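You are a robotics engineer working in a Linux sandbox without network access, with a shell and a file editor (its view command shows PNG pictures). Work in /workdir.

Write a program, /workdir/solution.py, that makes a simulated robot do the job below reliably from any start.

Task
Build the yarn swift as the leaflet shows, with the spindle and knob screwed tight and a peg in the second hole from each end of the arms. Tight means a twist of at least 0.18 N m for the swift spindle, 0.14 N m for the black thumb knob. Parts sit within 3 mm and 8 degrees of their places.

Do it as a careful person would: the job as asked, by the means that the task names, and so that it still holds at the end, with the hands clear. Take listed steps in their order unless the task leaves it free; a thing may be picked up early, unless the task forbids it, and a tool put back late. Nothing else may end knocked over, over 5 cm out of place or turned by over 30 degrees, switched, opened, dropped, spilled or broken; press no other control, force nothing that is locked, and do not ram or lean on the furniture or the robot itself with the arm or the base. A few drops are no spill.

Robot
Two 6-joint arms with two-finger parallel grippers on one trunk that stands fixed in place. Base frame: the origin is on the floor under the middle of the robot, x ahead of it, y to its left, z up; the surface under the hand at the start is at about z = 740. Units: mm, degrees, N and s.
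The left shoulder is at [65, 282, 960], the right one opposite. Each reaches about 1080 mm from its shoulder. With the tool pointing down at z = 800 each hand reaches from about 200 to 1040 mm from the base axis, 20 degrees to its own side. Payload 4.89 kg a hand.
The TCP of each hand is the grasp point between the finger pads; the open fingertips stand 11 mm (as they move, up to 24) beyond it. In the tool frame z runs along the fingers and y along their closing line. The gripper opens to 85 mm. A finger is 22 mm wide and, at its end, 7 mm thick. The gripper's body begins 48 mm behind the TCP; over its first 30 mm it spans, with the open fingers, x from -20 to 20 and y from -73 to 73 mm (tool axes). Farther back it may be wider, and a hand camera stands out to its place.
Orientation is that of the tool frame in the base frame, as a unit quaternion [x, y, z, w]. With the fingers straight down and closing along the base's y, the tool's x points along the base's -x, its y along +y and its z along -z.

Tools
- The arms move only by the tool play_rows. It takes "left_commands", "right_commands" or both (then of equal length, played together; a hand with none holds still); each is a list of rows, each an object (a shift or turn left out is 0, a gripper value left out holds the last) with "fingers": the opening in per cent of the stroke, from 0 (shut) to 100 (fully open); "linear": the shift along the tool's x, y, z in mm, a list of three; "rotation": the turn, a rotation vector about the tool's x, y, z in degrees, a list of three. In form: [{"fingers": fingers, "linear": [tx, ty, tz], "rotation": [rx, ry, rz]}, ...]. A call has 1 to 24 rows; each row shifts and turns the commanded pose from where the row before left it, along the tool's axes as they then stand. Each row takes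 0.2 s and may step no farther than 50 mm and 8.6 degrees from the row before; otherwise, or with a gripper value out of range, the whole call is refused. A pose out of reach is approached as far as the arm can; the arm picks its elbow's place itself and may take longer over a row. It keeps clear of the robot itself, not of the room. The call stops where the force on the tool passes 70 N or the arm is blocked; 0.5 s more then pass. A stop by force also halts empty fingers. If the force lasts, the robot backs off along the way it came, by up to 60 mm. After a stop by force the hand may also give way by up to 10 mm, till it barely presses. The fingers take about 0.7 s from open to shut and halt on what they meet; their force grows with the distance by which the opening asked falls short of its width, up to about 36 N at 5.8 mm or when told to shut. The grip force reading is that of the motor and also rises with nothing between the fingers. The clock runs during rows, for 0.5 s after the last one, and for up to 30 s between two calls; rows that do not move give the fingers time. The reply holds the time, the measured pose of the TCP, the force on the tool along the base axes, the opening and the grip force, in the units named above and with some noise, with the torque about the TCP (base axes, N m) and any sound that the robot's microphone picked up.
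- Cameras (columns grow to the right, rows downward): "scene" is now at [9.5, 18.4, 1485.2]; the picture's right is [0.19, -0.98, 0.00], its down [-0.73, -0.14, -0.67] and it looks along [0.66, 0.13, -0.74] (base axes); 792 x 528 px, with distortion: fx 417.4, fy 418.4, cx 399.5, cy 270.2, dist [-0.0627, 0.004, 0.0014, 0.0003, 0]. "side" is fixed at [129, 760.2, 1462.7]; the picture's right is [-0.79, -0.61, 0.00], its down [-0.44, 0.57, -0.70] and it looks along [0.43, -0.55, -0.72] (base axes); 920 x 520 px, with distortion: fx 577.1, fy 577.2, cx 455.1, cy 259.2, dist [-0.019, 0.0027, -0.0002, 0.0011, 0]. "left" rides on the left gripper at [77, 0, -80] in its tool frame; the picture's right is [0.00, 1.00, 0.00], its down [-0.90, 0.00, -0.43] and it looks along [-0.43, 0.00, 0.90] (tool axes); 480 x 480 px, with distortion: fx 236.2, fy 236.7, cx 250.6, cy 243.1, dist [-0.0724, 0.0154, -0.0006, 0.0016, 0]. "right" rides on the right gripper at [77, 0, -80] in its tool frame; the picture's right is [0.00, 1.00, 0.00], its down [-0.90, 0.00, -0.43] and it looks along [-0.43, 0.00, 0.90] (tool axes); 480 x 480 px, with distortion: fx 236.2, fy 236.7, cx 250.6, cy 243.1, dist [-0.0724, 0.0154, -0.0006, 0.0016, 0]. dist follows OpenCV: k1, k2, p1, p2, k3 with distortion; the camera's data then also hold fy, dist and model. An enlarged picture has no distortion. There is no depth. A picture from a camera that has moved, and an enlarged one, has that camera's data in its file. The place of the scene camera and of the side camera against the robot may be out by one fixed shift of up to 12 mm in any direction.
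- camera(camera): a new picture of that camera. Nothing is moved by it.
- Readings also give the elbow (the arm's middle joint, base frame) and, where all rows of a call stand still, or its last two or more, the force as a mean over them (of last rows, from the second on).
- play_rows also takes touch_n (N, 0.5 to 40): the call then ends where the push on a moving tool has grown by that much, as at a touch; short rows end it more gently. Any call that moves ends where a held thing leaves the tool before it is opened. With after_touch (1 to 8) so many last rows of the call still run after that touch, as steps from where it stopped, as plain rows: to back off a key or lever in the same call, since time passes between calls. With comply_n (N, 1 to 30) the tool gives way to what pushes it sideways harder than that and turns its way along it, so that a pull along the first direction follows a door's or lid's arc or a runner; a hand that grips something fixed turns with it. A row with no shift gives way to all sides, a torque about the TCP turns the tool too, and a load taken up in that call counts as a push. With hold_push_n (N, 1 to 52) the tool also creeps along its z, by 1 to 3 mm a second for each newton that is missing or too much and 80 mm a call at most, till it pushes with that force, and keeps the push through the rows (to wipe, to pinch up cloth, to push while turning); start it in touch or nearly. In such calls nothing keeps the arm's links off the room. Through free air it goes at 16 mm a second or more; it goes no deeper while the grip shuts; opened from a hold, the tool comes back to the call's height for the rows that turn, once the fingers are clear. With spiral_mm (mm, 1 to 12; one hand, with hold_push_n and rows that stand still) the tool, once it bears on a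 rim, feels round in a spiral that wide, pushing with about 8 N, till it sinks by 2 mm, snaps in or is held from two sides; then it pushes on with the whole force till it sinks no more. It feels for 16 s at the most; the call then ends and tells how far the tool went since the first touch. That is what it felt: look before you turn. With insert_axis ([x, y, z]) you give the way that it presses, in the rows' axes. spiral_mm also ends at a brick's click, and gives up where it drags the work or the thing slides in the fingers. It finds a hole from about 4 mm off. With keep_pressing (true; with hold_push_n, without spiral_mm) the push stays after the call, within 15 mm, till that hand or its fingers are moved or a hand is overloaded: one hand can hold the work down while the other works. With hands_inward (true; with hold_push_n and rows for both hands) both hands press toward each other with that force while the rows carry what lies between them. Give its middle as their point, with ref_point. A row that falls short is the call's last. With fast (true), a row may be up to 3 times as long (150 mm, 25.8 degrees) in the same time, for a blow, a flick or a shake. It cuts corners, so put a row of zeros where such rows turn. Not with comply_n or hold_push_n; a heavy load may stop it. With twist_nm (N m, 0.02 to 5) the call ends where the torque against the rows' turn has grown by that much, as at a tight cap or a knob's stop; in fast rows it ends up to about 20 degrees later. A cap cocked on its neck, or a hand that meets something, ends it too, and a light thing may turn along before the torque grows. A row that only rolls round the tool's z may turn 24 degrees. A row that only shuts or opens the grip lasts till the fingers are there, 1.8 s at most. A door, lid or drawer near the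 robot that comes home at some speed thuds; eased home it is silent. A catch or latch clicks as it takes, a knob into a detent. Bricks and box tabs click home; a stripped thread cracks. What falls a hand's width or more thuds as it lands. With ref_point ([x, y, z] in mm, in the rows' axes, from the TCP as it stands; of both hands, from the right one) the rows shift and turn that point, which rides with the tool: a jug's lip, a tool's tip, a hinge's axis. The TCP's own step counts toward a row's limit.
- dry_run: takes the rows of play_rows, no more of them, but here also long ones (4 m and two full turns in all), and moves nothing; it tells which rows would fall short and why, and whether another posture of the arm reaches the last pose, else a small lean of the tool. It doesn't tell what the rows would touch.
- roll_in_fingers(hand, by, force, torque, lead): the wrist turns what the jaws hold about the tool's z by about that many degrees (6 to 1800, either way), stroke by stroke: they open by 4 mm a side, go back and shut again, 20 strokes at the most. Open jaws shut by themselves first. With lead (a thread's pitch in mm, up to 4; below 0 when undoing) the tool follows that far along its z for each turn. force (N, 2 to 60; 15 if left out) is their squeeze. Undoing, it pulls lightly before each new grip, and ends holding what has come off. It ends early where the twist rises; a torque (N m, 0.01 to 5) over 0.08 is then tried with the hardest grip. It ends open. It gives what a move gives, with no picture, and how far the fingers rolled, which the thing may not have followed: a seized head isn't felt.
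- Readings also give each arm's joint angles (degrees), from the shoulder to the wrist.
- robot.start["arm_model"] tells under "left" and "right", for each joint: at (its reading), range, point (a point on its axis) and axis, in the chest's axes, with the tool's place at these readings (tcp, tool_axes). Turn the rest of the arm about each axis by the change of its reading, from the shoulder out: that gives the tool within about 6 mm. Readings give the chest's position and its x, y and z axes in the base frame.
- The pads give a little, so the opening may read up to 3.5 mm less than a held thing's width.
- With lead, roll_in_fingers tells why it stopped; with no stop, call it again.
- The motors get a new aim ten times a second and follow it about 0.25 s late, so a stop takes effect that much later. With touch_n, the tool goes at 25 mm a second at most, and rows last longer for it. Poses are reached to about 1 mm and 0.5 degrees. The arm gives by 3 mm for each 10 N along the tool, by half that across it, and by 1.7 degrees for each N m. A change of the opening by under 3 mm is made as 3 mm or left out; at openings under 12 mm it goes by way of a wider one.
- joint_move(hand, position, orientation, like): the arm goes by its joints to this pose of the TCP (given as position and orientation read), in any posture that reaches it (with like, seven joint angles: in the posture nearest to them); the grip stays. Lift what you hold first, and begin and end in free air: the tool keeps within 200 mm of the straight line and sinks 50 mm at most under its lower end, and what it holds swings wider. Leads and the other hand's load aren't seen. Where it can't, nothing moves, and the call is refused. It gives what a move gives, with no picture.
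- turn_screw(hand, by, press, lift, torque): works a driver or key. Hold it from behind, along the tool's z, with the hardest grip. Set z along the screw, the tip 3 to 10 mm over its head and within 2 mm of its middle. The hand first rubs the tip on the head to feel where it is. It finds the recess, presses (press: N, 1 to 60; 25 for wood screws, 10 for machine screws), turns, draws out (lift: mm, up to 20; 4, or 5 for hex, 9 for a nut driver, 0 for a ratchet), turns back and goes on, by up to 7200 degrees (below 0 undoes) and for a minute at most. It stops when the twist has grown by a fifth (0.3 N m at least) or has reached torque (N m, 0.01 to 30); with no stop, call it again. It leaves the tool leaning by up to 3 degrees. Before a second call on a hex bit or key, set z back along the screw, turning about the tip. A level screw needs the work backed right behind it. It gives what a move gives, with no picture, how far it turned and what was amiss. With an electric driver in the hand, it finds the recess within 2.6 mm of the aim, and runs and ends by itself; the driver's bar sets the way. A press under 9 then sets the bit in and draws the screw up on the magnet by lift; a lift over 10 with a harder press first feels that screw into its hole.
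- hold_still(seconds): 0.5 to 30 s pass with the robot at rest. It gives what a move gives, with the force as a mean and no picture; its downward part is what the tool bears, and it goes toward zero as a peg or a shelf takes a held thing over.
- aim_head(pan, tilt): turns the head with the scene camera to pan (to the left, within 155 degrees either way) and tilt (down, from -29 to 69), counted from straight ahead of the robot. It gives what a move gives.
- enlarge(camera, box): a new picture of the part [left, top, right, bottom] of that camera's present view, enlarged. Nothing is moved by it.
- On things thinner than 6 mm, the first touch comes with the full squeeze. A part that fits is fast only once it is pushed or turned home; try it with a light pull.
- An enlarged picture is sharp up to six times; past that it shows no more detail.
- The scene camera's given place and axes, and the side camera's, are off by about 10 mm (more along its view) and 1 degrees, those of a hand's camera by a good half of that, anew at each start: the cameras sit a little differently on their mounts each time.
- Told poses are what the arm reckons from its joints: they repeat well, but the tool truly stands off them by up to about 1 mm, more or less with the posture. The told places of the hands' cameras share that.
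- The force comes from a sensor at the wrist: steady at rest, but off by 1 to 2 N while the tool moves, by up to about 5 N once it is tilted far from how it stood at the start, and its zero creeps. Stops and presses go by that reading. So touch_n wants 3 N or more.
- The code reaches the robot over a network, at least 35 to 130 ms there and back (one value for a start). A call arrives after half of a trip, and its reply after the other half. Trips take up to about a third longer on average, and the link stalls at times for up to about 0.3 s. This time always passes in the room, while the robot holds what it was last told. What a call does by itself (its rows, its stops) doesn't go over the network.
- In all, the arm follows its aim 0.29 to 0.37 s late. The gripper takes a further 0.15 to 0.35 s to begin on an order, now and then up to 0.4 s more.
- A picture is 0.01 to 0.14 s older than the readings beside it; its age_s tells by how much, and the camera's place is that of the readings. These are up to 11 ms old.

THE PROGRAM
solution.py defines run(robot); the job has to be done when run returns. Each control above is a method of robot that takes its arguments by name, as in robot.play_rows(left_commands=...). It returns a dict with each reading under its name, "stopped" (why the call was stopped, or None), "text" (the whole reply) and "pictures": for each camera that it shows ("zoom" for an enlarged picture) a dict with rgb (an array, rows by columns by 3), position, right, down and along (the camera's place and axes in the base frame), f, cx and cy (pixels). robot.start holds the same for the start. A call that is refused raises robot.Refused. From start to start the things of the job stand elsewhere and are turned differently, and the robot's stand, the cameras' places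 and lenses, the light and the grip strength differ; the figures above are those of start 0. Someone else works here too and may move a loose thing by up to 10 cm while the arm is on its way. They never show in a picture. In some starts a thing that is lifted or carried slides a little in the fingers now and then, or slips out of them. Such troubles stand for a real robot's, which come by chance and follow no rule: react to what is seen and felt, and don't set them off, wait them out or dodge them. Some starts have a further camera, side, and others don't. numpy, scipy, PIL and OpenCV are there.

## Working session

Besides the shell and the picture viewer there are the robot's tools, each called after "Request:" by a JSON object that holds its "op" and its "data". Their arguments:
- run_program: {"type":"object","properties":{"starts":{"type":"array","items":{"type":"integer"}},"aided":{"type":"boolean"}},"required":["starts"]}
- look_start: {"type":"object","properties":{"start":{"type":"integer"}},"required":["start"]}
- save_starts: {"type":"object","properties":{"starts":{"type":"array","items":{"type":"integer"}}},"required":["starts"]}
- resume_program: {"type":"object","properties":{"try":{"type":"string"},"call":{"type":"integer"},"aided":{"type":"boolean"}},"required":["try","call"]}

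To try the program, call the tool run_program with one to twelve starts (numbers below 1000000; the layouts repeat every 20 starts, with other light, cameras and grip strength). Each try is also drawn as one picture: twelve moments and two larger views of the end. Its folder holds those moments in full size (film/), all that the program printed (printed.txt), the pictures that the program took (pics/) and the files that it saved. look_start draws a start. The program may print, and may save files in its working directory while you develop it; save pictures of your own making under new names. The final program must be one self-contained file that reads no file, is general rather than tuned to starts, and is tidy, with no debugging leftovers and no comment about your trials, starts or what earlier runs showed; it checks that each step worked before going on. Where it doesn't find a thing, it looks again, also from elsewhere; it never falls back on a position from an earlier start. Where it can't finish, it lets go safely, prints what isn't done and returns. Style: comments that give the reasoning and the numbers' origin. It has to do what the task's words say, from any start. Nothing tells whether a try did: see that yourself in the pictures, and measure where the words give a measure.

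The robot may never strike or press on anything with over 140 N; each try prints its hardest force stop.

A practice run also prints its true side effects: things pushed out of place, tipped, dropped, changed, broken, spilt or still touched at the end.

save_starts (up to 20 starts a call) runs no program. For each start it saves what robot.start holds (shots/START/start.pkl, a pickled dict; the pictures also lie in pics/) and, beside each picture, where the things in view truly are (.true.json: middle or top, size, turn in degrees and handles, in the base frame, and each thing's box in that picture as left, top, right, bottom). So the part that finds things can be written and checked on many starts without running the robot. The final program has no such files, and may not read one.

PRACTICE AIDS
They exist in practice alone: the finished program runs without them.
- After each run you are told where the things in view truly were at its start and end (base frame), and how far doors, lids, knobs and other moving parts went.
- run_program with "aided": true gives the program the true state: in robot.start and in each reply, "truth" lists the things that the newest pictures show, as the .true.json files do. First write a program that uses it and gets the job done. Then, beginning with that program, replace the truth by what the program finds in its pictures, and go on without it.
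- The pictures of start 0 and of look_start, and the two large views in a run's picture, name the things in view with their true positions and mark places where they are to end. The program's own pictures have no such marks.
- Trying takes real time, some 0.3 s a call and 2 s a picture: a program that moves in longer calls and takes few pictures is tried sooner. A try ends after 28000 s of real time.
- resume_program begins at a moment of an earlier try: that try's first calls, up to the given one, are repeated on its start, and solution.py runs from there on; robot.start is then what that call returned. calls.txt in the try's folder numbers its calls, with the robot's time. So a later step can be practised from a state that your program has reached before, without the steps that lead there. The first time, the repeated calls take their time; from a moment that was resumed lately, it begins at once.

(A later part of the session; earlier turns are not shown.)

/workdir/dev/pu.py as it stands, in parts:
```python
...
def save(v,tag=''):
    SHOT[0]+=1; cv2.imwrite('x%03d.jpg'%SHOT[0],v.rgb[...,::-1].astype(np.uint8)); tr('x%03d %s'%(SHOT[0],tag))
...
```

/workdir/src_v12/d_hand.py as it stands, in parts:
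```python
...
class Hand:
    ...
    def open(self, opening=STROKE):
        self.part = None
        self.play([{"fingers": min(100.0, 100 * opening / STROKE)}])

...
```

Request:
{"op": "run_program", "data": {"starts": [220,221,222,223,224,225,226,227,228,229,230,231]}}

```text
start 220: the program ran to its end; ended at 1187 s after 769 calls; force stops 0; side effects: none; picture: runs/064_start220/film.png
truly, at the start (base frame, mm): notched swift foot middle [701.0, 131.0, 752.0], turned 49.0 degrees; swift cross foot middle [693.0, 348.0, 758.0], turned -2.0 degrees; wooden spacer middle [540.0, -159.0, 757.0], turned -29.0 degrees; nylon bearing ring middle [613.0, -129.0, 750.0], turned -13.0 degrees; brass washer middle [552.0, -313.0, 748.0], turned -84.0 degrees; pale swift arm middle [663.0, 550.0, 755.0], turned -25.0 degrees; dark swift arm middle [693.0, 401.0, 755.0], turned 179.0 degrees; yarn peg middle [803.0, -98.0, 800.0], turned -86.0 degrees; yarn peg middle [807.0, -173.0, 800.0], turned -86.0 degrees; yarn peg middle [812.0, -248.0, 800.0], turned -86.0 degrees; yarn peg middle [732.0, -253.0, 800.0], turned -86.0 degrees; swift spindle middle [723.0, -103.0, 801.0], turned -86.0 degrees; black thumb knob middle [541.0, -257.0, 756.0], turned 25.0 degrees; parts board middle [695.0, 428.0, 743.0], turned -92.0 degrees; parts board middle [692.0, -180.0, 754.0], turned -86.0 degrees; leaflet middle [1001.0, 183.0, 873.0], turned -88.0 degrees
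truly, at the end (base frame, mm): notched swift foot middle [650.0, 122.0, 752.0], turned 44.0 degrees; swift cross foot middle [650.0, 122.0, 752.0], turned -46.0 degrees; wooden spacer middle [650.0, 122.0, 791.0], turned -35.0 degrees; nylon bearing ring middle [650.0, 122.0, 806.0], turned -16.0 degrees; brass washer middle [650.0, 122.0, 833.0], turned -172.0 degrees; pale swift arm middle [650.0, 122.0, 820.0], turned 42.0 degrees; dark swift arm middle [650.0, 122.0, 820.0], turned 134.0 degrees; yarn peg middle [745.0, 208.0, 866.0], turned -41.0 degrees; yarn peg middle [562.0, 215.0, 866.0], turned -85.0 degrees; yarn peg middle [739.0, 29.0, 866.0], turned -85.0 degrees; yarn peg middle [556.0, 35.0, 866.0], turned -81.0 degrees; swift spindle middle [650.0, 122.0, 796.0], turned -105.0 degrees; black thumb knob middle [650.0, 122.0, 849.0], turned 138.0 degrees; parts board middle [695.0, 428.0, 743.0], turned -92.0 degrees
done: lay the notched foot
the cross foot stopped 10 mm short; trying again
done: fit the cross foot
the spindle is tight at 0.51 N m
done: screw in the spindle
done: slide on the spacer
done: slide on the nylon ring
done: slide on the pale arm
done: fit the dark arm
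done: slide on the washer
the thumb knob is tight at 0.36 N m
done: screw on the knob
done: set the four pegs

start 221: the program ran to its end; ended at 1255 s after 813 calls; force stops 0; side effects: none; picture: runs/064_start221/film.png
truly, at the start (base frame, mm): notched swift foot middle [605.0, 15.0, 752.0], turned 178.0 degrees; swift cross foot middle [599.0, 310.0, 757.0], turned 174.0 degrees; wooden spacer middle [548.0, -101.0, 757.0], turned -37.0 degrees; nylon bearing ring middle [432.0, -114.0, 750.0], turned -121.0 degrees; brass washer middle [519.0, -264.0, 750.0], turned 104.0 degrees; pale swift arm middle [603.0, 517.0, 755.0], turned -2.0 degrees; dark swift arm middle [600.0, 437.0, 755.0], turned -2.0 degrees; yarn peg middle [710.0, -124.0, 800.0], turned -89.0 degrees; yarn peg middle [710.0, -199.0, 800.0], turned -89.0 degrees; yarn peg middle [711.0, -274.0, 800.0], turned -89.0 degrees; yarn peg middle [631.0, -275.0, 800.0], turned -89.0 degrees; swift spindle middle [630.0, -125.0, 801.0], turned -89.0 degrees; black thumb knob middle [440.0, -289.0, 756.0], turned 107.0 degrees; parts board middle [595.0, -200.0, 754.0], turned -89.0 degrees; leaflet middle [929.0, 280.0, 873.0], turned -97.0 degrees; parts board middle [600.0, 437.0, 743.0], turned -92.0 degrees
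truly, at the end (base frame, mm): notched swift foot middle [554.0, 97.0, 752.0], turned 132.0 degrees; swift cross foot middle [554.0, 97.0, 752.0], turned -137.0 degrees; wooden spacer middle [554.0, 97.0, 791.0], turned -38.0 degrees; nylon bearing ring middle [553.0, 96.0, 806.0], turned -127.0 degrees; brass washer middle [554.0, 96.0, 833.0], turned 102.0 degrees; pale swift arm middle [553.0, 96.0, 820.0], turned -48.0 degrees; dark swift arm middle [554.0, 96.0, 820.0], turned 42.0 degrees; yarn peg middle [650.0, 182.0, 866.0], turned -74.0 degrees; yarn peg middle [468.0, 192.0, 866.0], turned -82.0 degrees; yarn peg middle [639.0, 0.0, 866.0], turned -89.0 degrees; yarn peg middle [458.0, 11.0, 866.0], turned -89.0 degrees; swift spindle middle [554.0, 97.0, 796.0], turned -106.0 degrees; black thumb knob middle [554.0, 97.0, 849.0], turned -139.0 degrees; parts board middle [600.0, 437.0, 743.0], turned -92.0 degrees; parts board middle [596.0, -200.0, 754.0], turned -89.0 degrees
done: lay the notched foot
done: fit the cross foot
the spindle is tight at 0.33 N m
done: screw in the spindle
done: slide on the spacer
done: slide on the nylon ring
done: slide on the pale arm
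done: fit the dark arm
done: slide on the washer
the thumb knob is tight at 0.30 N m
done: screw on the knob
done: set the four pegs

start 222: the program ran to its end; ended at 1218 s after 758 calls; force stops 0; side effects: none; picture: runs/064_start222/film.png
truly, at the start (base frame, mm): notched swift foot middle [676.0, 159.0, 752.0], turned -84.0 degrees; swift cross foot middle [616.0, 430.0, 758.0], turned -8.0 degrees; wooden spacer middle [613.0, -92.0, 757.0], turned -7.0 degrees; nylon bearing ring middle [498.0, -193.0, 750.0], turned -27.0 degrees; brass washer middle [499.0, -87.0, 750.0], turned -78.0 degrees; pale swift arm middle [638.0, 588.0, 755.0], turned -8.0 degrees; dark swift arm middle [627.0, 509.0, 755.0], turned -8.0 degrees; yarn peg middle [746.0, -53.0, 800.0], turned -83.0 degrees; yarn peg middle [756.0, -128.0, 800.0], turned -83.0 degrees; yarn peg middle [765.0, -202.0, 800.0], turned -83.0 degrees; yarn peg middle [685.0, -212.0, 800.0], turned -83.0 degrees; swift spindle middle [667.0, -63.0, 801.0], turned -83.0 degrees; black thumb knob middle [520.0, -285.0, 754.0], turned -168.0 degrees; parts board middle [642.0, -142.0, 754.0], turned -83.0 degrees; parts board middle [627.0, 509.0, 743.0], turned -98.0 degrees
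truly, at the end (base frame, mm): notched swift foot middle [601.0, 170.0, 752.0], turned -51.0 degrees; swift cross foot middle [601.0, 170.0, 752.0], turned 39.0 degrees; wooden spacer middle [601.0, 170.0, 791.0], turned -8.0 degrees; nylon bearing ring middle [601.0, 170.0, 806.0], turned -32.0 degrees; brass washer middle [600.0, 170.0, 833.0], turned -83.0 degrees; pale swift arm middle [601.0, 170.0, 820.0], turned -52.0 degrees; dark swift arm middle [601.0, 170.0, 820.0], turned 38.0 degrees; yarn peg middle [702.0, 249.0, 866.0], turned -33.0 degrees; yarn peg middle [522.0, 270.0, 866.0], turned -79.0 degrees; yarn peg middle [680.0, 69.0, 866.0], turned -81.0 degrees; yarn peg middle [500.0, 91.0, 866.0], turned -81.0 degrees; swift spindle middle [601.0, 170.0, 796.0], turned -104.0 degrees; black thumb knob middle [601.0, 170.0, 849.0], turned -124.0 degrees; parts board middle [627.0, 509.0, 743.0], turned -98.0 degrees
done: lay the notched foot
done: fit the cross foot
the spindle is tight at 0.46 N m
done: screw in the spindle
done: slide on the spacer
done: slide on the nylon ring
done: slide on the pale arm
done: fit the dark arm
done: slide on the washer
the thumb knob is tight at 0.34 N m
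done: screw on the knob
done: set the four pegs

start 223: the program ran to its end; ended at 1524 s after 1009 calls; force stops 0; side effects: none; picture: runs/064_start223/film.png
truly, at the start (base frame, mm): notched swift foot middle [565.0, 173.0, 752.0], turned -32.0 degrees; swift cross foot middle [531.0, 414.0, 758.0], turned 3.0 degrees; wooden spacer middle [509.0, -174.0, 757.0], turned 109.0 degrees; nylon bearing ring middle [382.0, -31.0, 750.0], turned -104.0 degrees; brass washer middle [399.0, -214.0, 750.0], turned -159.0 degrees; pale swift arm middle [524.0, 574.0, 755.0], turned 3.0 degrees; dark swift arm middle [528.0, 494.0, 755.0], turned 3.0 degrees; yarn peg middle [653.0, -41.0, 800.0], turned -86.0 degrees; yarn peg middle [658.0, -115.0, 800.0], turned -86.0 degrees; yarn peg middle [664.0, -190.0, 800.0], turned -86.0 degrees; yarn peg middle [584.0, -196.0, 800.0], turned -86.0 degrees; swift spindle middle [573.0, -47.0, 801.0], turned -86.0 degrees; black thumb knob middle [433.0, -292.0, 750.0], turned -13.0 degrees; parts board middle [544.0, -124.0, 754.0], turned -86.0 degrees; parts board middle [528.0, 494.0, 743.0], turned -87.0 degrees; leaflet middle [869.0, 239.0, 873.0], turned -89.0 degrees
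truly, at the end (base frame, mm): notched swift foot middle [518.0, 188.0, 752.0], turned -56.0 degrees; swift cross foot middle [518.0, 188.0, 752.0], turned 35.0 degrees; wooden spacer middle [518.0, 188.0, 791.0], turned 105.0 degrees; nylon bearing ring middle [517.0, 188.0, 806.0], turned -107.0 degrees; brass washer middle [517.0, 188.0, 833.0], turned -162.0 degrees; pale swift arm middle [518.0, 188.0, 820.0], turned -58.0 degrees; dark swift arm middle [518.0, 188.0, 820.0], turned 32.0 degrees; yarn peg middle [627.0, 257.0, 866.0], turned -28.0 degrees; yarn peg middle [450.0, 297.0, 866.0], turned -81.0 degrees; yarn peg middle [587.0, 80.0, 866.0], turned -85.0 degrees; yarn peg middle [409.0, 120.0, 866.0], turned -77.0 degrees; swift spindle middle [518.0, 188.0, 796.0], turned -107.0 degrees; black thumb knob middle [518.0, 188.0, 849.0], turned 104.0 degrees; parts board middle [528.0, 494.0, 743.0], turned -87.0 degrees
done: lay the notched foot
done: fit the cross foot
the spindle is not tight yet
the spindle is not tight yet
the spindle is tight at 0.24 N m
done: screw in the spindle
the spacer stopped 70 mm short; trying again
the spacer stopped 71 mm short; trying again
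done: slide on the spacer
done: slide on the nylon ring
done: slide on the pale arm
done: fit the dark arm
done: slide on the washer
the thumb knob is tight at 0.25 N m
done: screw on the knob
done: set the four pegs

start 224: the program ran to its end; ended at 1265 s after 783 calls; force stops 0; side effects: none; picture: runs/064_start224/film.png
truly, at the start (base frame, mm): notched swift foot middle [577.0, 71.0, 752.0], turned -180.0 degrees; swift cross foot middle [508.0, 221.0, 758.0], turned -15.0 degrees; wooden spacer middle [471.0, -400.0, 757.0], turned 170.0 degrees; nylon bearing ring middle [390.0, -301.0, 750.0], turned 23.0 degrees; brass washer middle [517.0, -267.0, 750.0], turned 63.0 degrees; pale swift arm middle [549.0, 375.0, 755.0], turned -15.0 degrees; dark swift arm middle [529.0, 298.0, 755.0], turned -15.0 degrees; yarn peg middle [651.0, -277.0, 800.0], turned -99.0 degrees; yarn peg middle [639.0, -351.0, 800.0], turned -99.0 degrees; yarn peg middle [626.0, -425.0, 800.0], turned -99.0 degrees; yarn peg middle [547.0, -412.0, 800.0], turned -99.0 degrees; swift spindle middle [572.0, -264.0, 801.0], turned -99.0 degrees; black thumb knob middle [389.0, -401.0, 756.0], turned -137.0 degrees; leaflet middle [865.0, 72.0, 873.0], turned -83.0 degrees; parts board middle [525.0, -332.0, 754.0], turned -99.0 degrees; parts board middle [529.0, 298.0, 743.0], turned -105.0 degrees
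truly, at the end (base frame, mm): notched swift foot middle [575.0, -18.0, 752.0], turned 159.0 degrees; swift cross foot middle [575.0, -18.0, 752.0], turned -110.0 degrees; wooden spacer middle [575.0, -17.0, 791.0], turned 168.0 degrees; nylon bearing ring middle [575.0, -18.0, 806.0], turned 22.0 degrees; brass washer middle [575.0, -18.0, 833.0], turned 32.0 degrees; pale swift arm middle [575.0, -17.0, 820.0], turned -21.0 degrees; dark swift arm middle [576.0, -17.0, 820.0], turned 69.0 degrees; yarn peg middle [622.0, 102.0, 866.0], turned -102.0 degrees; yarn peg middle [456.0, 29.0, 866.0], turned -101.0 degrees; yarn peg middle [530.0, -137.0, 866.0], turned -100.0 degrees; yarn peg middle [695.0, -63.0, 866.0], turned -100.0 degrees; swift spindle middle [575.0, -18.0, 796.0], turned 171.0 degrees; black thumb knob middle [575.0, -18.0, 849.0], turned -18.0 degrees; parts board middle [525.0, -332.0, 754.0], turned -99.0 degrees; parts board middle [529.0, 298.0, 743.0], turned -105.0 degrees
the notched foot is no longer where it was seen; starting this step again
done: lay the notched foot
the cross foot stopped 11 mm short; trying again
the cross foot stopped 11 mm short; trying again
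done: fit the cross foot
the spindle is tight at 0.49 N m
done: screw in the spindle
done: slide on the spacer
done: slide on the nylon ring
done: slide on the pale arm
done: fit the dark arm
done: slide on the washer
the thumb knob is tight at 0.36 N m
done: screw on the knob
done: set the four pegs

start 225: the program ran to its end; ended at 1287 s after 825 calls; force stops 0; side effects: none; picture: runs/064_start225/film.png
truly, at the start (base frame, mm): notched swift foot middle [617.0, 134.0, 752.0], turned 81.0 degrees; swift cross foot middle [595.0, 360.0, 758.0], turned 0.0 degrees; wooden spacer middle [532.0, -150.0, 757.0], turned 73.0 degrees; nylon bearing ring middle [460.0, -70.0, 750.0], turned -19.0 degrees; brass washer middle [689.0, -334.0, 744.0], turned 40.0 degrees; pale swift arm middle [595.0, 520.0, 755.0], turned 0.0 degrees; dark swift arm middle [595.0, 440.0, 755.0], turned 0.0 degrees; yarn peg middle [704.0, -96.0, 800.0], turned -85.0 degrees; yarn peg middle [710.0, -171.0, 800.0], turned -85.0 degrees; yarn peg middle [716.0, -246.0, 800.0], turned -85.0 degrees; yarn peg middle [636.0, -252.0, 800.0], turned -85.0 degrees; swift spindle middle [624.0, -103.0, 801.0], turned -85.0 degrees; black thumb knob middle [484.0, -275.0, 756.0], turned 170.0 degrees; parts board middle [595.0, 440.0, 743.0], turned -90.0 degrees; parts board middle [595.0, -180.0, 754.0], turned -85.0 degrees; leaflet middle [911.0, 191.0, 873.0], turned -91.0 degrees
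truly, at the end (base frame, mm): notched swift foot middle [558.0, 130.0, 752.0], turned -5.0 degrees; swift cross foot middle [558.0, 130.0, 752.0], turned -94.0 degrees; wooden spacer middle [557.0, 130.0, 791.0], turned 72.0 degrees; nylon bearing ring middle [558.0, 130.0, 806.0], turned -8.0 degrees; brass washer middle [557.0, 131.0, 833.0], turned 31.0 degrees; pale swift arm middle [558.0, 130.0, 820.0], turned -4.0 degrees; dark swift arm middle [558.0, 130.0, 820.0], turned 86.0 degrees; yarn peg middle [568.0, 258.0, 866.0], turned -83.0 degrees; yarn peg middle [686.0, 120.0, 866.0], turned -83.0 degrees; yarn peg middle [430.0, 139.0, 866.0], turned -83.0 degrees; yarn peg middle [549.0, 2.0, 866.0], turned -83.0 degrees; swift spindle middle [558.0, 130.0, 796.0], turned -159.0 degrees; black thumb knob middle [558.0, 130.0, 849.0], turned -71.0 degrees; parts board middle [595.0, 440.0, 743.0], turned -90.0 degrees; parts board middle [595.0, -180.0, 754.0], turned -85.0 degrees
done: lay the notched foot
done: fit the cross foot
the spindle is tight at 0.45 N m
done: screw in the spindle
done: slide on the spacer
the nylon ring is no longer where it was seen; starting this step again
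done: slide on the nylon ring
done: slide on the pale arm
done: fit the dark arm
done: slide on the washer
the thumb knob is tight at 0.34 N m
done: screw on the knob
done: set the four pegs

start 226: the program ran to its end; ended at 1261 s after 794 calls; force stops 0; side effects: none; picture: runs/064_start226/film.png
truly, at the start (base frame, mm): notched swift foot middle [572.0, 147.0, 752.0], turned -23.0 degrees; swift cross foot middle [547.0, 298.0, 758.0], turned -16.0 degrees; wooden spacer middle [426.0, -376.0, 751.0], turned 88.0 degrees; nylon bearing ring middle [525.0, -215.0, 750.0], turned -39.0 degrees; brass washer middle [435.0, -173.0, 750.0], turned 90.0 degrees; pale swift arm middle [552.0, 484.0, 755.0], turned -10.0 degrees; dark swift arm middle [589.0, 384.0, 755.0], turned -1.0 degrees; yarn peg middle [702.0, -159.0, 800.0], turned -88.0 degrees; yarn peg middle [704.0, -234.0, 800.0], turned -88.0 degrees; yarn peg middle [707.0, -309.0, 800.0], turned -88.0 degrees; yarn peg middle [627.0, -312.0, 800.0], turned -88.0 degrees; swift spindle middle [622.0, -162.0, 801.0], turned -88.0 degrees; black thumb knob middle [434.0, -272.0, 756.0], turned 49.0 degrees; parts board middle [589.0, 384.0, 743.0], turned -91.0 degrees; parts board middle [589.0, -238.0, 754.0], turned -88.0 degrees; leaflet middle [922.0, 124.0, 873.0], turned -81.0 degrees
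truly, at the end (base frame, mm): notched swift foot middle [558.0, 62.0, 752.0], turned -53.0 degrees; swift cross foot middle [558.0, 62.0, 752.0], turned 38.0 degrees; wooden spacer middle [558.0, 61.0, 791.0], turned 53.0 degrees; nylon bearing ring middle [558.0, 62.0, 806.0], turned -43.0 degrees; brass washer middle [558.0, 62.0, 833.0], turned 85.0 degrees; pale swift arm middle [558.0, 62.0, 820.0], turned -53.0 degrees; dark swift arm middle [558.0, 62.0, 820.0], turned 37.0 degrees; yarn peg middle [661.0, 139.0, 866.0], turned -88.0 degrees; yarn peg middle [482.0, 165.0, 866.0], turned -87.0 degrees; yarn peg middle [635.0, -41.0, 866.0], turned -87.0 degrees; yarn peg middle [455.0, -14.0, 866.0], turned -88.0 degrees; swift spindle middle [558.0, 62.0, 796.0], turned -111.0 degrees; black thumb knob middle [558.0, 62.0, 849.0], turned 164.0 degrees; parts board middle [589.0, 384.0, 743.0], turned -91.0 degrees; parts board middle [589.0, -238.0, 754.0], turned -88.0 degrees
done: lay the notched foot
done: fit the cross foot
the spindle is tight at 0.39 N m
done: screw in the spindle
done: slide on the spacer
done: slide on the nylon ring
done: slide on the pale arm
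done: fit the dark arm
done: slide on the washer
the thumb knob is tight at 0.31 N m
done: screw on the knob
done: set the four pegs

start 227: the program ran to its end; ended at 1353 s after 893 calls; force stops 0; side effects: none; picture: runs/064_start227/film.png
truly, at the start (base frame, mm): notched swift foot middle [604.0, -18.0, 752.0], turned -140.0 degrees; swift cross foot middle [595.0, 210.0, 758.0], turned 0.0 degrees; wooden spacer middle [491.0, -452.0, 757.0], turned 75.0 degrees; nylon bearing ring middle [424.0, -282.0, 748.0], turned -79.0 degrees; brass washer middle [426.0, -409.0, 747.0], turned -52.0 degrees; pale swift arm middle [551.0, 390.0, 755.0], turned 173.0 degrees; dark swift arm middle [595.0, 290.0, 755.0], turned 0.0 degrees; yarn peg middle [710.0, -275.0, 800.0], turned -90.0 degrees; yarn peg middle [710.0, -350.0, 800.0], turned -90.0 degrees; yarn peg middle [710.0, -425.0, 800.0], turned -90.0 degrees; yarn peg middle [630.0, -425.0, 800.0], turned -90.0 degrees; swift spindle middle [630.0, -275.0, 801.0], turned -90.0 degrees; black thumb knob middle [616.0, -381.0, 756.0], turned -156.0 degrees; parts board middle [595.0, -350.0, 754.0], turned -90.0 degrees; parts board middle [595.0, 290.0, 743.0], turned -90.0 degrees; leaflet middle [930.0, 52.0, 873.0], turned -81.0 degrees
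truly, at the end (base frame, mm): notched swift foot middle [552.0, -18.0, 752.0], turned -141.0 degrees; swift cross foot middle [552.0, -18.0, 752.0], turned -50.0 degrees; wooden spacer middle [553.0, -17.0, 791.0], turned 68.0 degrees; nylon bearing ring middle [553.0, -17.0, 806.0], turned -81.0 degrees; brass washer middle [552.0, -18.0, 833.0], turned -53.0 degrees; pale swift arm middle [553.0, -18.0, 820.0], turned -142.0 degrees; dark swift arm middle [553.0, -18.0, 820.0], turned -51.0 degrees; yarn peg middle [654.0, 61.0, 866.0], turned -90.0 degrees; yarn peg middle [472.0, 81.0, 866.0], turned -91.0 degrees; yarn peg middle [452.0, -97.0, 866.0], turned -90.0 degrees; yarn peg middle [634.0, -117.0, 866.0], turned -91.0 degrees; swift spindle middle [552.0, -18.0, 796.0], turned -106.0 degrees; black thumb knob middle [552.0, -18.0, 849.0], turned -26.0 degrees; parts board middle [595.0, -350.0, 754.0], turned -90.0 degrees; parts board middle [595.0, 290.0, 743.0], turned -90.0 degrees
done: lay the notched foot
done: fit the cross foot
the spindle is not tight yet
the spindle is tight at 0.27 N m
done: screw in the spindle
done: slide on the spacer
done: slide on the nylon ring
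done: slide on the pale arm
done: fit the dark arm
done: slide on the washer
the thumb knob is tight at 0.28 N m
done: screw on the knob
done: set the four pegs

start 228: the program ran to its end; ended at 1196 s after 741 calls; force stops 0; side effects: none; picture: runs/064_start228/film.png
truly, at the start (base frame, mm): notched swift foot middle [649.0, 153.0, 752.0], turned -145.0 degrees; swift cross foot middle [645.0, 310.0, 758.0], turned 0.0 degrees; wooden spacer middle [576.0, -383.0, 754.0], turned 105.0 degrees; nylon bearing ring middle [488.0, -225.0, 750.0], turned 44.0 degrees; brass washer middle [561.0, -257.0, 750.0], turned -13.0 degrees; pale swift arm middle [621.0, 524.0, 754.0], turned -14.0 degrees; dark swift arm middle [645.0, 390.0, 755.0], turned 0.0 degrees; yarn peg middle [751.0, -168.0, 800.0], turned -89.0 degrees; yarn peg middle [753.0, -243.0, 800.0], turned -89.0 degrees; yarn peg middle [754.0, -318.0, 800.0], turned -89.0 degrees; yarn peg middle [674.0, -320.0, 800.0], turned -89.0 degrees; swift spindle middle [671.0, -170.0, 801.0], turned -89.0 degrees; black thumb knob middle [518.0, -318.0, 756.0], turned -25.0 degrees; parts board middle [638.0, -246.0, 754.0], turned -89.0 degrees; parts board middle [645.0, 390.0, 743.0], turned -90.0 degrees; leaflet middle [958.0, 215.0, 873.0], turned -89.0 degrees
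truly, at the end (base frame, mm): notched swift foot middle [603.0, 54.0, 752.0], turned -136.0 degrees; swift cross foot middle [603.0, 54.0, 752.0], turned -46.0 degrees; wooden spacer middle [603.0, 54.0, 791.0], turned 101.0 degrees; nylon bearing ring middle [602.0, 54.0, 806.0], turned 42.0 degrees; brass washer middle [602.0, 54.0, 833.0], turned -14.0 degrees; pale swift arm middle [602.0, 54.0, 820.0], turned 43.0 degrees; dark swift arm middle [602.0, 54.0, 820.0], turned -46.0 degrees; yarn peg middle [696.0, 142.0, 866.0], turned -88.0 degrees; yarn peg middle [514.0, 147.0, 866.0], turned -88.0 degrees; yarn peg middle [509.0, -34.0, 866.0], turned -89.0 degrees; yarn peg middle [691.0, -39.0, 866.0], turned -88.0 degrees; swift spindle middle [603.0, 54.0, 796.0], turned -109.0 degrees; black thumb knob middle [603.0, 54.0, 849.0], turned 91.0 degrees; parts board middle [645.0, 390.0, 743.0], turned -90.0 degrees; parts board middle [638.0, -246.0, 754.0], turned -89.0 degrees
done: lay the notched foot
done: fit the cross foot
the spindle is tight at 0.59 N m
done: screw in the spindle
done: slide on the spacer
done: slide on the nylon ring
done: slide on the pale arm
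done: fit the dark arm
done: slide on the washer
the thumb knob is tight at 0.33 N m
done: screw on the knob
done: set the four pegs

start 229: the program ran to its end; ended at 1214 s after 776 calls; force stops 0; side effects: none; picture: runs/064_start229/film.png
truly, at the start (base frame, mm): notched swift foot middle [647.0, 196.0, 752.0], turned -107.0 degrees; swift cross foot middle [642.0, 417.0, 758.0], turned -4.0 degrees; wooden spacer middle [537.0, -114.0, 757.0], turned -158.0 degrees; nylon bearing ring middle [678.0, -29.0, 748.0], turned 80.0 degrees; brass washer middle [479.0, -21.0, 744.0], turned -116.0 degrees; pale swift arm middle [655.0, 577.0, 755.0], turned -4.0 degrees; dark swift arm middle [649.0, 497.0, 755.0], turned -4.0 degrees; yarn peg middle [763.0, -86.0, 800.0], turned -91.0 degrees; yarn peg middle [762.0, -161.0, 800.0], turned -91.0 degrees; yarn peg middle [761.0, -236.0, 800.0], turned -91.0 degrees; yarn peg middle [681.0, -235.0, 800.0], turned -91.0 degrees; swift spindle middle [683.0, -85.0, 801.0], turned -91.0 degrees; black thumb knob middle [482.0, -245.0, 755.0], turned 145.0 degrees; parts board middle [647.0, -159.0, 754.0], turned -91.0 degrees; parts board middle [649.0, 497.0, 743.0], turned -94.0 degrees; leaflet middle [965.0, 318.0, 873.0], turned -93.0 degrees
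truly, at the end (base frame, mm): notched swift foot middle [604.0, 168.0, 752.0], turned -139.0 degrees; swift cross foot middle [604.0, 168.0, 752.0], turned -48.0 degrees; wooden spacer middle [604.0, 168.0, 791.0], turned -152.0 degrees; nylon bearing ring middle [604.0, 168.0, 806.0], turned 36.0 degrees; brass washer middle [604.0, 168.0, 833.0], turned -79.0 degrees; pale swift arm middle [604.0, 168.0, 820.0], turned 41.0 degrees; dark swift arm middle [604.0, 168.0, 820.0], turned -49.0 degrees; yarn peg middle [701.0, 251.0, 866.0], turned -45.0 degrees; yarn peg middle [519.0, 264.0, 866.0], turned -91.0 degrees; yarn peg middle [688.0, 72.0, 866.0], turned -91.0 degrees; yarn peg middle [507.0, 84.0, 866.0], turned -91.0 degrees; swift spindle middle [604.0, 168.0, 796.0], turned -114.0 degrees; black thumb knob middle [604.0, 168.0, 849.0], turned -97.0 degrees; parts board middle [649.0, 497.0, 743.0], turned -94.0 degrees
done: lay the notched foot
done: fit the cross foot
the spindle is tight at 0.47 N m
done: screw in the spindle
the spacer is no longer where it was seen; starting this step again
done: slide on the spacer
done: slide on the nylon ring
done: slide on the pale arm
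done: fit the dark arm
done: slide on the washer
the thumb knob stopped 4 mm short; trying again
the thumb knob is tight at 0.38 N m
done: screw on the knob
done: set the four pegs

start 230: the program ran to its end; ended at 1252 s after 752 calls; force stops 0; side effects: none; picture: runs/064_start230/film.png
truly, at the start (base frame, mm): notched swift foot middle [779.0, -111.0, 752.0], turned 23.0 degrees; swift cross foot middle [773.0, 190.0, 756.0], turned 5.0 degrees; wooden spacer middle [704.0, -251.0, 757.0], turned -138.0 degrees; nylon bearing ring middle [707.0, -320.0, 750.0], turned 77.0 degrees; brass washer middle [650.0, -477.0, 748.0], turned 163.0 degrees; pale swift arm middle [720.0, 391.0, 755.0], turned 6.0 degrees; dark swift arm middle [729.0, 312.0, 755.0], turned 6.0 degrees; yarn peg middle [860.0, -275.0, 800.0], turned -90.0 degrees; yarn peg middle [860.0, -350.0, 800.0], turned -90.0 degrees; yarn peg middle [860.0, -425.0, 800.0], turned -90.0 degrees; yarn peg middle [780.0, -425.0, 800.0], turned -90.0 degrees; swift spindle middle [780.0, -275.0, 801.0], turned -90.0 degrees; black thumb knob middle [579.0, -447.0, 754.0], turned 137.0 degrees; parts board middle [745.0, -350.0, 754.0], turned -90.0 degrees; parts board middle [729.0, 312.0, 743.0], turned -84.0 degrees
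truly, at the end (base frame, mm): notched swift foot middle [702.0, -7.0, 752.0], turned 38.0 degrees; swift cross foot middle [702.0, -7.0, 752.0], turned -51.0 degrees; wooden spacer middle [702.0, -7.0, 791.0], turned -145.0 degrees; nylon bearing ring middle [702.0, -7.0, 806.0], turned 73.0 degrees; brass washer middle [702.0, -7.0, 833.0], turned 80.0 degrees; pale swift arm middle [702.0, -8.0, 820.0], turned 36.0 degrees; dark swift arm middle [702.0, -8.0, 820.0], turned -53.0 degrees; yarn peg middle [805.0, 68.0, 866.0], turned -57.0 degrees; yarn peg middle [624.0, 94.0, 866.0], turned -90.0 degrees; yarn peg middle [780.0, -109.0, 866.0], turned -90.0 degrees; yarn peg middle [599.0, -84.0, 866.0], turned -89.0 degrees; swift spindle middle [702.0, -7.0, 796.0], turned -110.0 degrees; black thumb knob middle [702.0, -7.0, 849.0], turned -107.0 degrees; parts board middle [745.0, -350.0, 754.0], turned -90.0 degrees; parts board middle [729.0, 312.0, 743.0], turned -84.0 degrees
done: lay the notched foot
done: fit the cross foot
the spindle is tight at 0.49 N m
done: screw in the spindle
done: slide on the spacer
done: slide on the nylon ring
done: slide on the pale arm
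done: fit the dark arm
done: slide on the washer
the thumb knob stopped 5 mm short; trying again
the thumb knob is tight at 0.37 N m
done: screw on the knob
done: set the four pegs

start 231: the program ran to its end; ended at 1584 s after 957 calls; force stops 0; side effects: none; picture: runs/064_start231/film.png
truly, at the start (base frame, mm): notched swift foot middle [726.0, 231.0, 752.0], turned -4.0 degrees; swift cross foot middle [759.0, 365.0, 757.0], turned 157.0 degrees; wooden spacer middle [596.0, -125.0, 757.0], turned -164.0 degrees; nylon bearing ring middle [592.0, -63.0, 750.0], turned -12.0 degrees; brass washer middle [593.0, -282.0, 744.0], turned 98.0 degrees; pale swift arm middle [760.0, 623.0, 753.0], turned 6.0 degrees; dark swift arm middle [745.0, 490.0, 755.0], turned 0.0 degrees; yarn peg middle [849.0, -63.0, 800.0], turned -97.0 degrees; yarn peg middle [839.0, -138.0, 800.0], turned -97.0 degrees; yarn peg middle [830.0, -212.0, 800.0], turned -97.0 degrees; yarn peg middle [751.0, -202.0, 800.0], turned -97.0 degrees; swift spindle middle [769.0, -53.0, 801.0], turned -97.0 degrees; black thumb knob middle [608.0, -211.0, 756.0], turned -3.0 degrees; parts board middle [745.0, 490.0, 743.0], turned -90.0 degrees; parts board middle [725.0, -123.0, 754.0], turned -97.0 degrees; leaflet middle [1052.0, 289.0, 873.0], turned -87.0 degrees
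truly, at the end (base frame, mm): notched swift foot middle [669.0, 133.0, 752.0], turned -47.0 degrees; swift cross foot middle [670.0, 133.0, 752.0], turned -137.0 degrees; wooden spacer middle [670.0, 133.0, 791.0], turned -169.0 degrees; nylon bearing ring middle [669.0, 133.0, 806.0], turned -14.0 degrees; brass washer middle [670.0, 133.0, 833.0], turned 88.0 degrees; pale swift arm middle [670.0, 133.0, 820.0], turned -52.0 degrees; dark swift arm middle [670.0, 133.0, 820.0], turned 39.0 degrees; yarn peg middle [570.0, 51.0, 866.0], turned 46.0 degrees; yarn peg middle [749.0, 32.0, 866.0], turned -106.0 degrees; yarn peg middle [590.0, 233.0, 866.0], turned 140.0 degrees; yarn peg middle [769.0, 214.0, 866.0], turned -14.0 degrees; swift spindle middle [669.0, 133.0, 796.0], turned -112.0 degrees; black thumb knob middle [669.0, 133.0, 849.0], turned 113.0 degrees; parts board middle [745.0, 490.0, 743.0], turned -90.0 degrees
done: lay the notched foot
done: fit the cross foot
the spindle is tight at 0.41 N m
done: screw in the spindle
done: slide on the spacer
done: slide on the nylon ring
done: slide on the pale arm
done: fit the dark arm
done: slide on the washer
the thumb knob is tight at 0.31 N m
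done: screw on the knob
the peg is not in its place
done: set the four pegs
```

View /workdir/runs/064_start231/film.png

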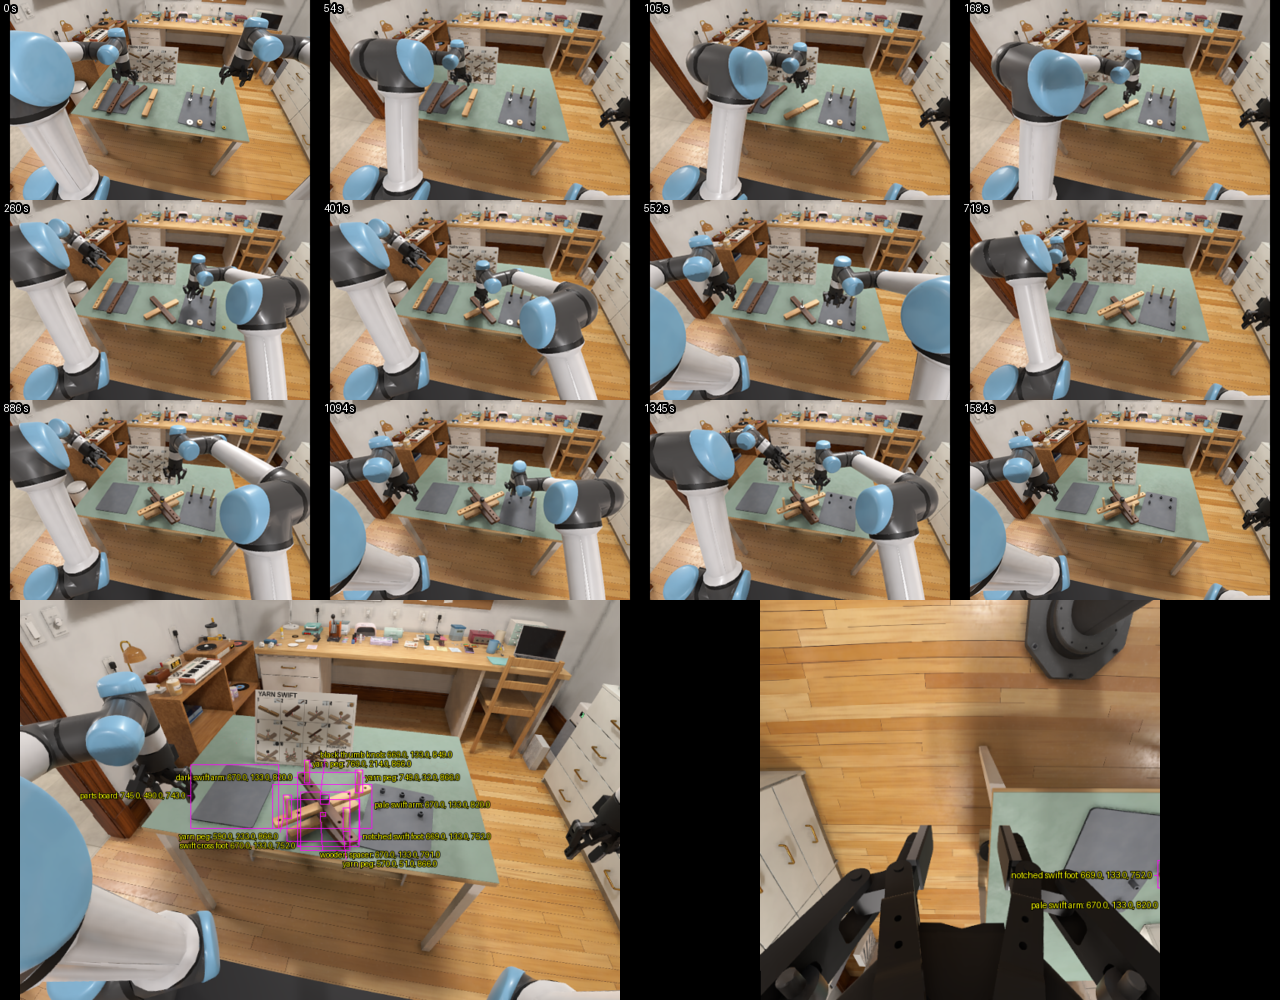

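```bash
cd /workdir; sed -n '/# ---- the pegs/,$p' src/f_job.py | head -230; ls runs/064_start231/pics | grep png | awk -F_ '$1>580' | tr '\n' ' '
```

```text
1003_zoom.png 1004_zoom.png 1007_zoom.png 1008_zoom.png 1011_zoom.png 1012_zoom.png 1015_zoom.png 1016_zoom.png 620_zoom.png 645_zoom.png 647_zoom.png 649_zoom.png 651_right.png 652_right.png 653_right.png 654_right.png 664_right.png 665_right.png 666_right.png 667_right.png 670_right.png 672_zoom.png 674_zoom.png 677_zoom.png 685_zoom.png 689_zoom.png 691_zoom.png 692_zoom.png 694_zoom.png 700_zoom.png 702_zoom.png 704_zoom.png 706_zoom.png 709_zoom.png 711_zoom.png 713_zoom.png 715_right.png 716_right.png 717_right.png 718_right.png 720_zoom.png 722_zoom.png 724_zoom.png 728_right.png 730_zoom.png 732_zoom.png 735_zoom.png 743_zoom.png 746_zoom.png 748_zoom.png 749_zoom.png 751_zoom.png 768_zoom.png 770_zoom.png 772_zoom.png 774_zoom.png 777_zoom.png 778_zoom.png 781_zoom.png 783_zoom.png 785_zoom.png 788_right.png 790_zoom.png 792_zoom.png 795_zoom.png 802_zoom.png 805_zoom.png 807_zoom.png 808_zoom.png 810_zoom.png 816_zoom.png 818_zoom.png 820_zoom.png 822_zoom.png 825_zoom.png 826_zoom.png 829_zoom.png 832_zoom.png 834_zoom.png 837_right.png 839_zoom.png 841_zoom.png 844_zoom.png 850_zoom.png 854_zoom.png 856_zoom.png 857_zoom.png 859_zoom.png 867_zoom.png 869_zoom.png 871_zoom.png 873_zoom.png 876_zoom.png 877_zoom.png 880_zoom.png 882_zoom.png 884_zoom.png 887_right.png 890_right.png 893_right.png 896_right.png 899_right.png 902_right.png 904_zoom.png 906_zoom.png 910_right.png 917_zoom.png 936_right.png 938_zoom.png 940_zoom.png 943_zoom.png 955_zoom.png 957_zoom.png 958_zoom.png 960_zoom.png 982_zoom.png 984_zoom.png 986_zoom.png 988_zoom.png 993_zoom.png 994_zoom.png 996_right.png 997_right.png 998_right.png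 999_right.png 
```

```bash
cd /workdir && grep -n "    def " src/f_job.py; sed -n '/    def hole_pose\|    def peg_hole\|    def holes/,$p' src/f_job.py | head -10; python -c "
from PIL import Image,ImageDraw
d='runs/064_start231/pics/'
n=['700_zoom','706_zoom','709_zoom','711_zoom','713_zoom','715_right','717_right','720_zoom','722_zoom','724_zoom','728_right','887_right','902_right','904_zoom','936_right']
W=Image.new('RGB',(5*340,3*340))
for i,k in enumerate(n):
    im=Image.open(d+k+'.png').resize((340,340)); ImageDraw.Draw(im).text((4,4),k,fill='red'); W.paste(im,(i%5*340,i//5*340))
W.save('dev/look231.png')
"; sed -n '/    def place_peg/,$p' src/f_job.py | head -5; sed -n 455,600p src/f_job.py
```

```text
40:    def sight_foot(self):
52:    def choose_site(self):
77:    def note(self, part, pose):
84:    def check(self, hand, part, spread=8.0, spin=8.0):
93:    def look_over(self, hand, part):
101:    def find_swift(self, hand, part):
117:    def follow_feet(self):
127:    def is_seated(self, part, seat, slack=3.0):
152:    def watch(self, front, hole, mark):
180:    def aim(self, hand, below, goal):
196:    def approach(self, hand, below, goal, yaw, shift, spin=0.0):
215:    def insert(self, part, below, goal, yaw=0.0):
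235:    def insert_peg(self, arm, end, yaw):
246:        def neighbour(known):
272:    def attempt(self, part, place, is_there, lean=0.0):
302:    def recover(self, hand):
315:    def retry(self, action):
326:    def run_down(self, part, turns):
334:        def grip(turned):
365:    def lift_off(self):
372:    def twist(self, tool, centre, aim, press):
397:    def tighten_spindle(self):
417:    def tighten_knob(self):
430:    def lay_foot(self):
438:        def place():
445:        def is_there():
455:    def stack(self, part, below, along=None, across=0.0):
457:        def goal():
460:        def place():
466:    def screw_in(self, part, below, tighten):
469:        def home():
472:        def place():
508:    def look_over_arms(self):
513:        def likeness(yaw):
523:    def square_arms(self):
534:    def hole(self, arm, end):
537:    def peg_is_in(self, arm, end):
563:    def count_pegs(self):
571:    def set_peg(self, arm, end):
579:        def place():
583:        def is_there():
594:    def set_pegs(self):
608:    def steps(self):
    def stack(self, part, below, along=None, across=0.0):
        """Sets a part onto the swift; a bar lies along or across the bar `along`."""
        def goal():
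            return upright(at_height(self.built[below].p, SEATS[part]), self.built[along].yaw + across if along else 0)

        def place():
            self.insert(part, below, goal, 0.0 if part.round else wrap(goal().yaw, 180))
            self.let_go(self.hand_for(part))

        self.attempt(part, place, lambda: self.is_seated(part, goal()))

    def screw_in(self, part, below, tighten):
        hand, thread = self.right, THREADS[part]

        def home():
            return upright(at_height(self.built[below].p, SEATS[part]))

        def place():
            nonlocal turns
            self.post()
            # The spindle is held square to the left camera; the knob so that a long stroke follows.
            self.insert(part, below, home, 0.0 if part is SPINDLE else 120.0)
            # The thread is started before letting go, by a short stroke if the hand is slanted.
            start = yaw_of(hand.pose)
            angle = -45 if hand.pose.tilt < 155 else STROKE_YAWS[1] - start
            hand.play(hand.swing(hand.load.p, angle, Z * (thread.pitch * angle / 240 - 0.5)), twist_nm=0.3)
            turns = TURNS - (start - yaw_of(hand.pose)) / 360
            self.let_go(hand)
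            self.lift_off()

        turns = TURNS
        self.attempt(part, place, lambda: self.is_seated(part, home().shifted(Z * turns * thread.pitch)))
        self.note(part, upright(at_height(self.built[part].p, SEATS[part])))
        for tries in range(6):
            try:
                if turns:
                    self.run_down(part, turns)
                twist = tighten() if self.look_over(hand, part) else 0.0
                # Weak fingers slip before the aim, but gain a little with each go; so less need be to spare.
                if twist > max(1.7 - 0.3 * tries, 1) * thread.needed and self.is_seated(part, home()):
                    print(f"the {part.name} is tight at {twist:.2f} N m")
                    return
                print(f"the {part.name} is not tight yet")
                turns = 0.0 if 0.12 < twist and not self.stuck else 0.2
            except Trouble as trouble:
                print(f"{trouble}; trying again")
                self.recover(hand)
                turns = min(turns, 2.0)
            self.built.setdefault(part, home())
            self.stuck = None
            self.look_over(hand, part)
        raise GiveUp(f"the {part.name} does not come tight")

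    def look_over_arms(self):
        """Measures the cross of arms, which turns freely; only their colours tell the two apart."""
        self.find_swift(self.right, DARK_ARM)
        view, seen = self.right.view(), self.built[DARK_ARM]

        def likeness(yaw):
            return sum(colour_match(arm, view, seen.p[None], turn(Z * (yaw + across))[None])[0]
                       for arm, across in ((DARK_ARM, 0), (PALE_ARM, 90)))

        yaw = max((seen.yaw, seen.yaw + 90), key=likeness)
        for arm, across in ((DARK_ARM, 0), (PALE_ARM, 90)):
            self.built[arm] = self.built[arm] @ upright((0, 0, 0), wrap(yaw + across - self.built[arm].yaw, 180))
            self.check(self.right, arm, 3, 3)
        self.pegs = {hole: self.hole(*hole) for hole in self.pegs}

    def square_arms(self):
        """Swings the arms back over the feet, as in the leaflet, if they have turned."""
        self.look_over_arms()
        for _ in range(3):
            angle = wrap(self.built[NOTCHED_FOOT].yaw - self.built[PALE_ARM].yaw, 180)
            if abs(angle) < (5 if self.pegs else 3):
                return
            # 55 mm out and with the camera over the knob, the hand clears both knob and pegs.
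            self.move_swift(self.end_grasp(self.right, PALE_ARM, -45 - angle / 2, 55), (PALE_ARM, DARK_ARM), angle)
            self.look_over_arms()

    def hole(self, arm, end):
        return upright(at_height(self.built[arm].points(X * end * SECOND_HOLE), SEATS[PEG]))

    def peg_is_in(self, arm, end):
        """Whether a peg stands down in that hole, and at rest; if so, it is recorded.

        The left camera looks first; where something is in its way, the right one.
        """
        hole = self.pegs[arm, end] = self.hole(arm, end)
        self.post(hole.points(Z * 30))
        tops = []
        for _ in range(8):
            view = self.left.view(hole.points(Z * 65), 150)
            pose, quality = fit(PEG, [view], hole.shifted(self.side_error), (7, 14, 0, 0, 0, 6),
                                Pose(hole.p, view.camera.R), effort=4000)
            tops.append(pose.points(Z * PEG.height))
            if quality < 0.5 or len(tops) > 1 and np.linalg.norm(tops[-1] - tops[-2]) < 0.7:
                break
        else:  # it goes on rocking, and only a new grip will calm it
            self.stuck = self.pegs.pop((arm, end))
            return False
        if quality < 0.5 or abs(pose.p[2] - self.side_error[2] - hole.p[2]) > 2.5 or pose.tilt > 3:
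            pose, quality = fit(PEG, self.stereo(self.right, PEG, hole), hole, (10, 10, 16, 14, 14, 0),
                                hole.moved(Z * 16), effort=20000)
            if quality < 0.5 or pose.p[2] - hole.p[2] > 3 or pose.tilt > 5:
                self.stuck = pose if quality > 0.5 else None
                del self.pegs[arm, end]
        return (arm, end) in self.pegs

    def count_pegs(self):
        """Looks whether the pegs that have been set are still in their holes."""
        self.park(self.right)
        for hole in list(self.pegs):
            if not self.peg_is_in(*hole):
                print("a peg has come out of its hole")
                self.stuck, self.lost[PEG] = None, self.built[KNOB].p

    def set_peg(self, arm, end):
        hand = self.right
        # For a hole beyond the reach of an upright hand the fingers point outward.
        tool = Pose(self.hole(arm, end).p + Z * 125, downward())
        excess = np.linalg.norm(hand.overreach(tool))
        lean = min(np.degrees(excess / 200), 32.0)
        yaw = heading(tool.p - hand.base) if excess else 0.0

        def place():
            self.insert_peg(arm, end, yaw)
            self.let_go(hand)

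        def is_there():
            if self.peg_is_in(arm, end):
                return True
            # Whatever upset this peg may have moved the arms and the other pegs.
            self.look_over_arms()
            self.count_pegs()
            return self.peg_is_in(arm, end)

        if PEG not in self.lost or not self.peg_is_in(arm, end):
            self.attempt(PEG, place, is_there, lean)

    def set_pegs(self):
        """The holes farthest from the pegs' board come first, so that no peg is passed over."""
        holes = [(arm, end) for arm in (PALE_ARM, DARK_ARM) for end in (1, -1)]
        self.square_arms()
        for _ in range(5):
            for hole in sorted(holes, key=lambda hole: -self.hole(*hole).p @ [0.3, 1, 0]):
                if hole not in self.pegs:
```

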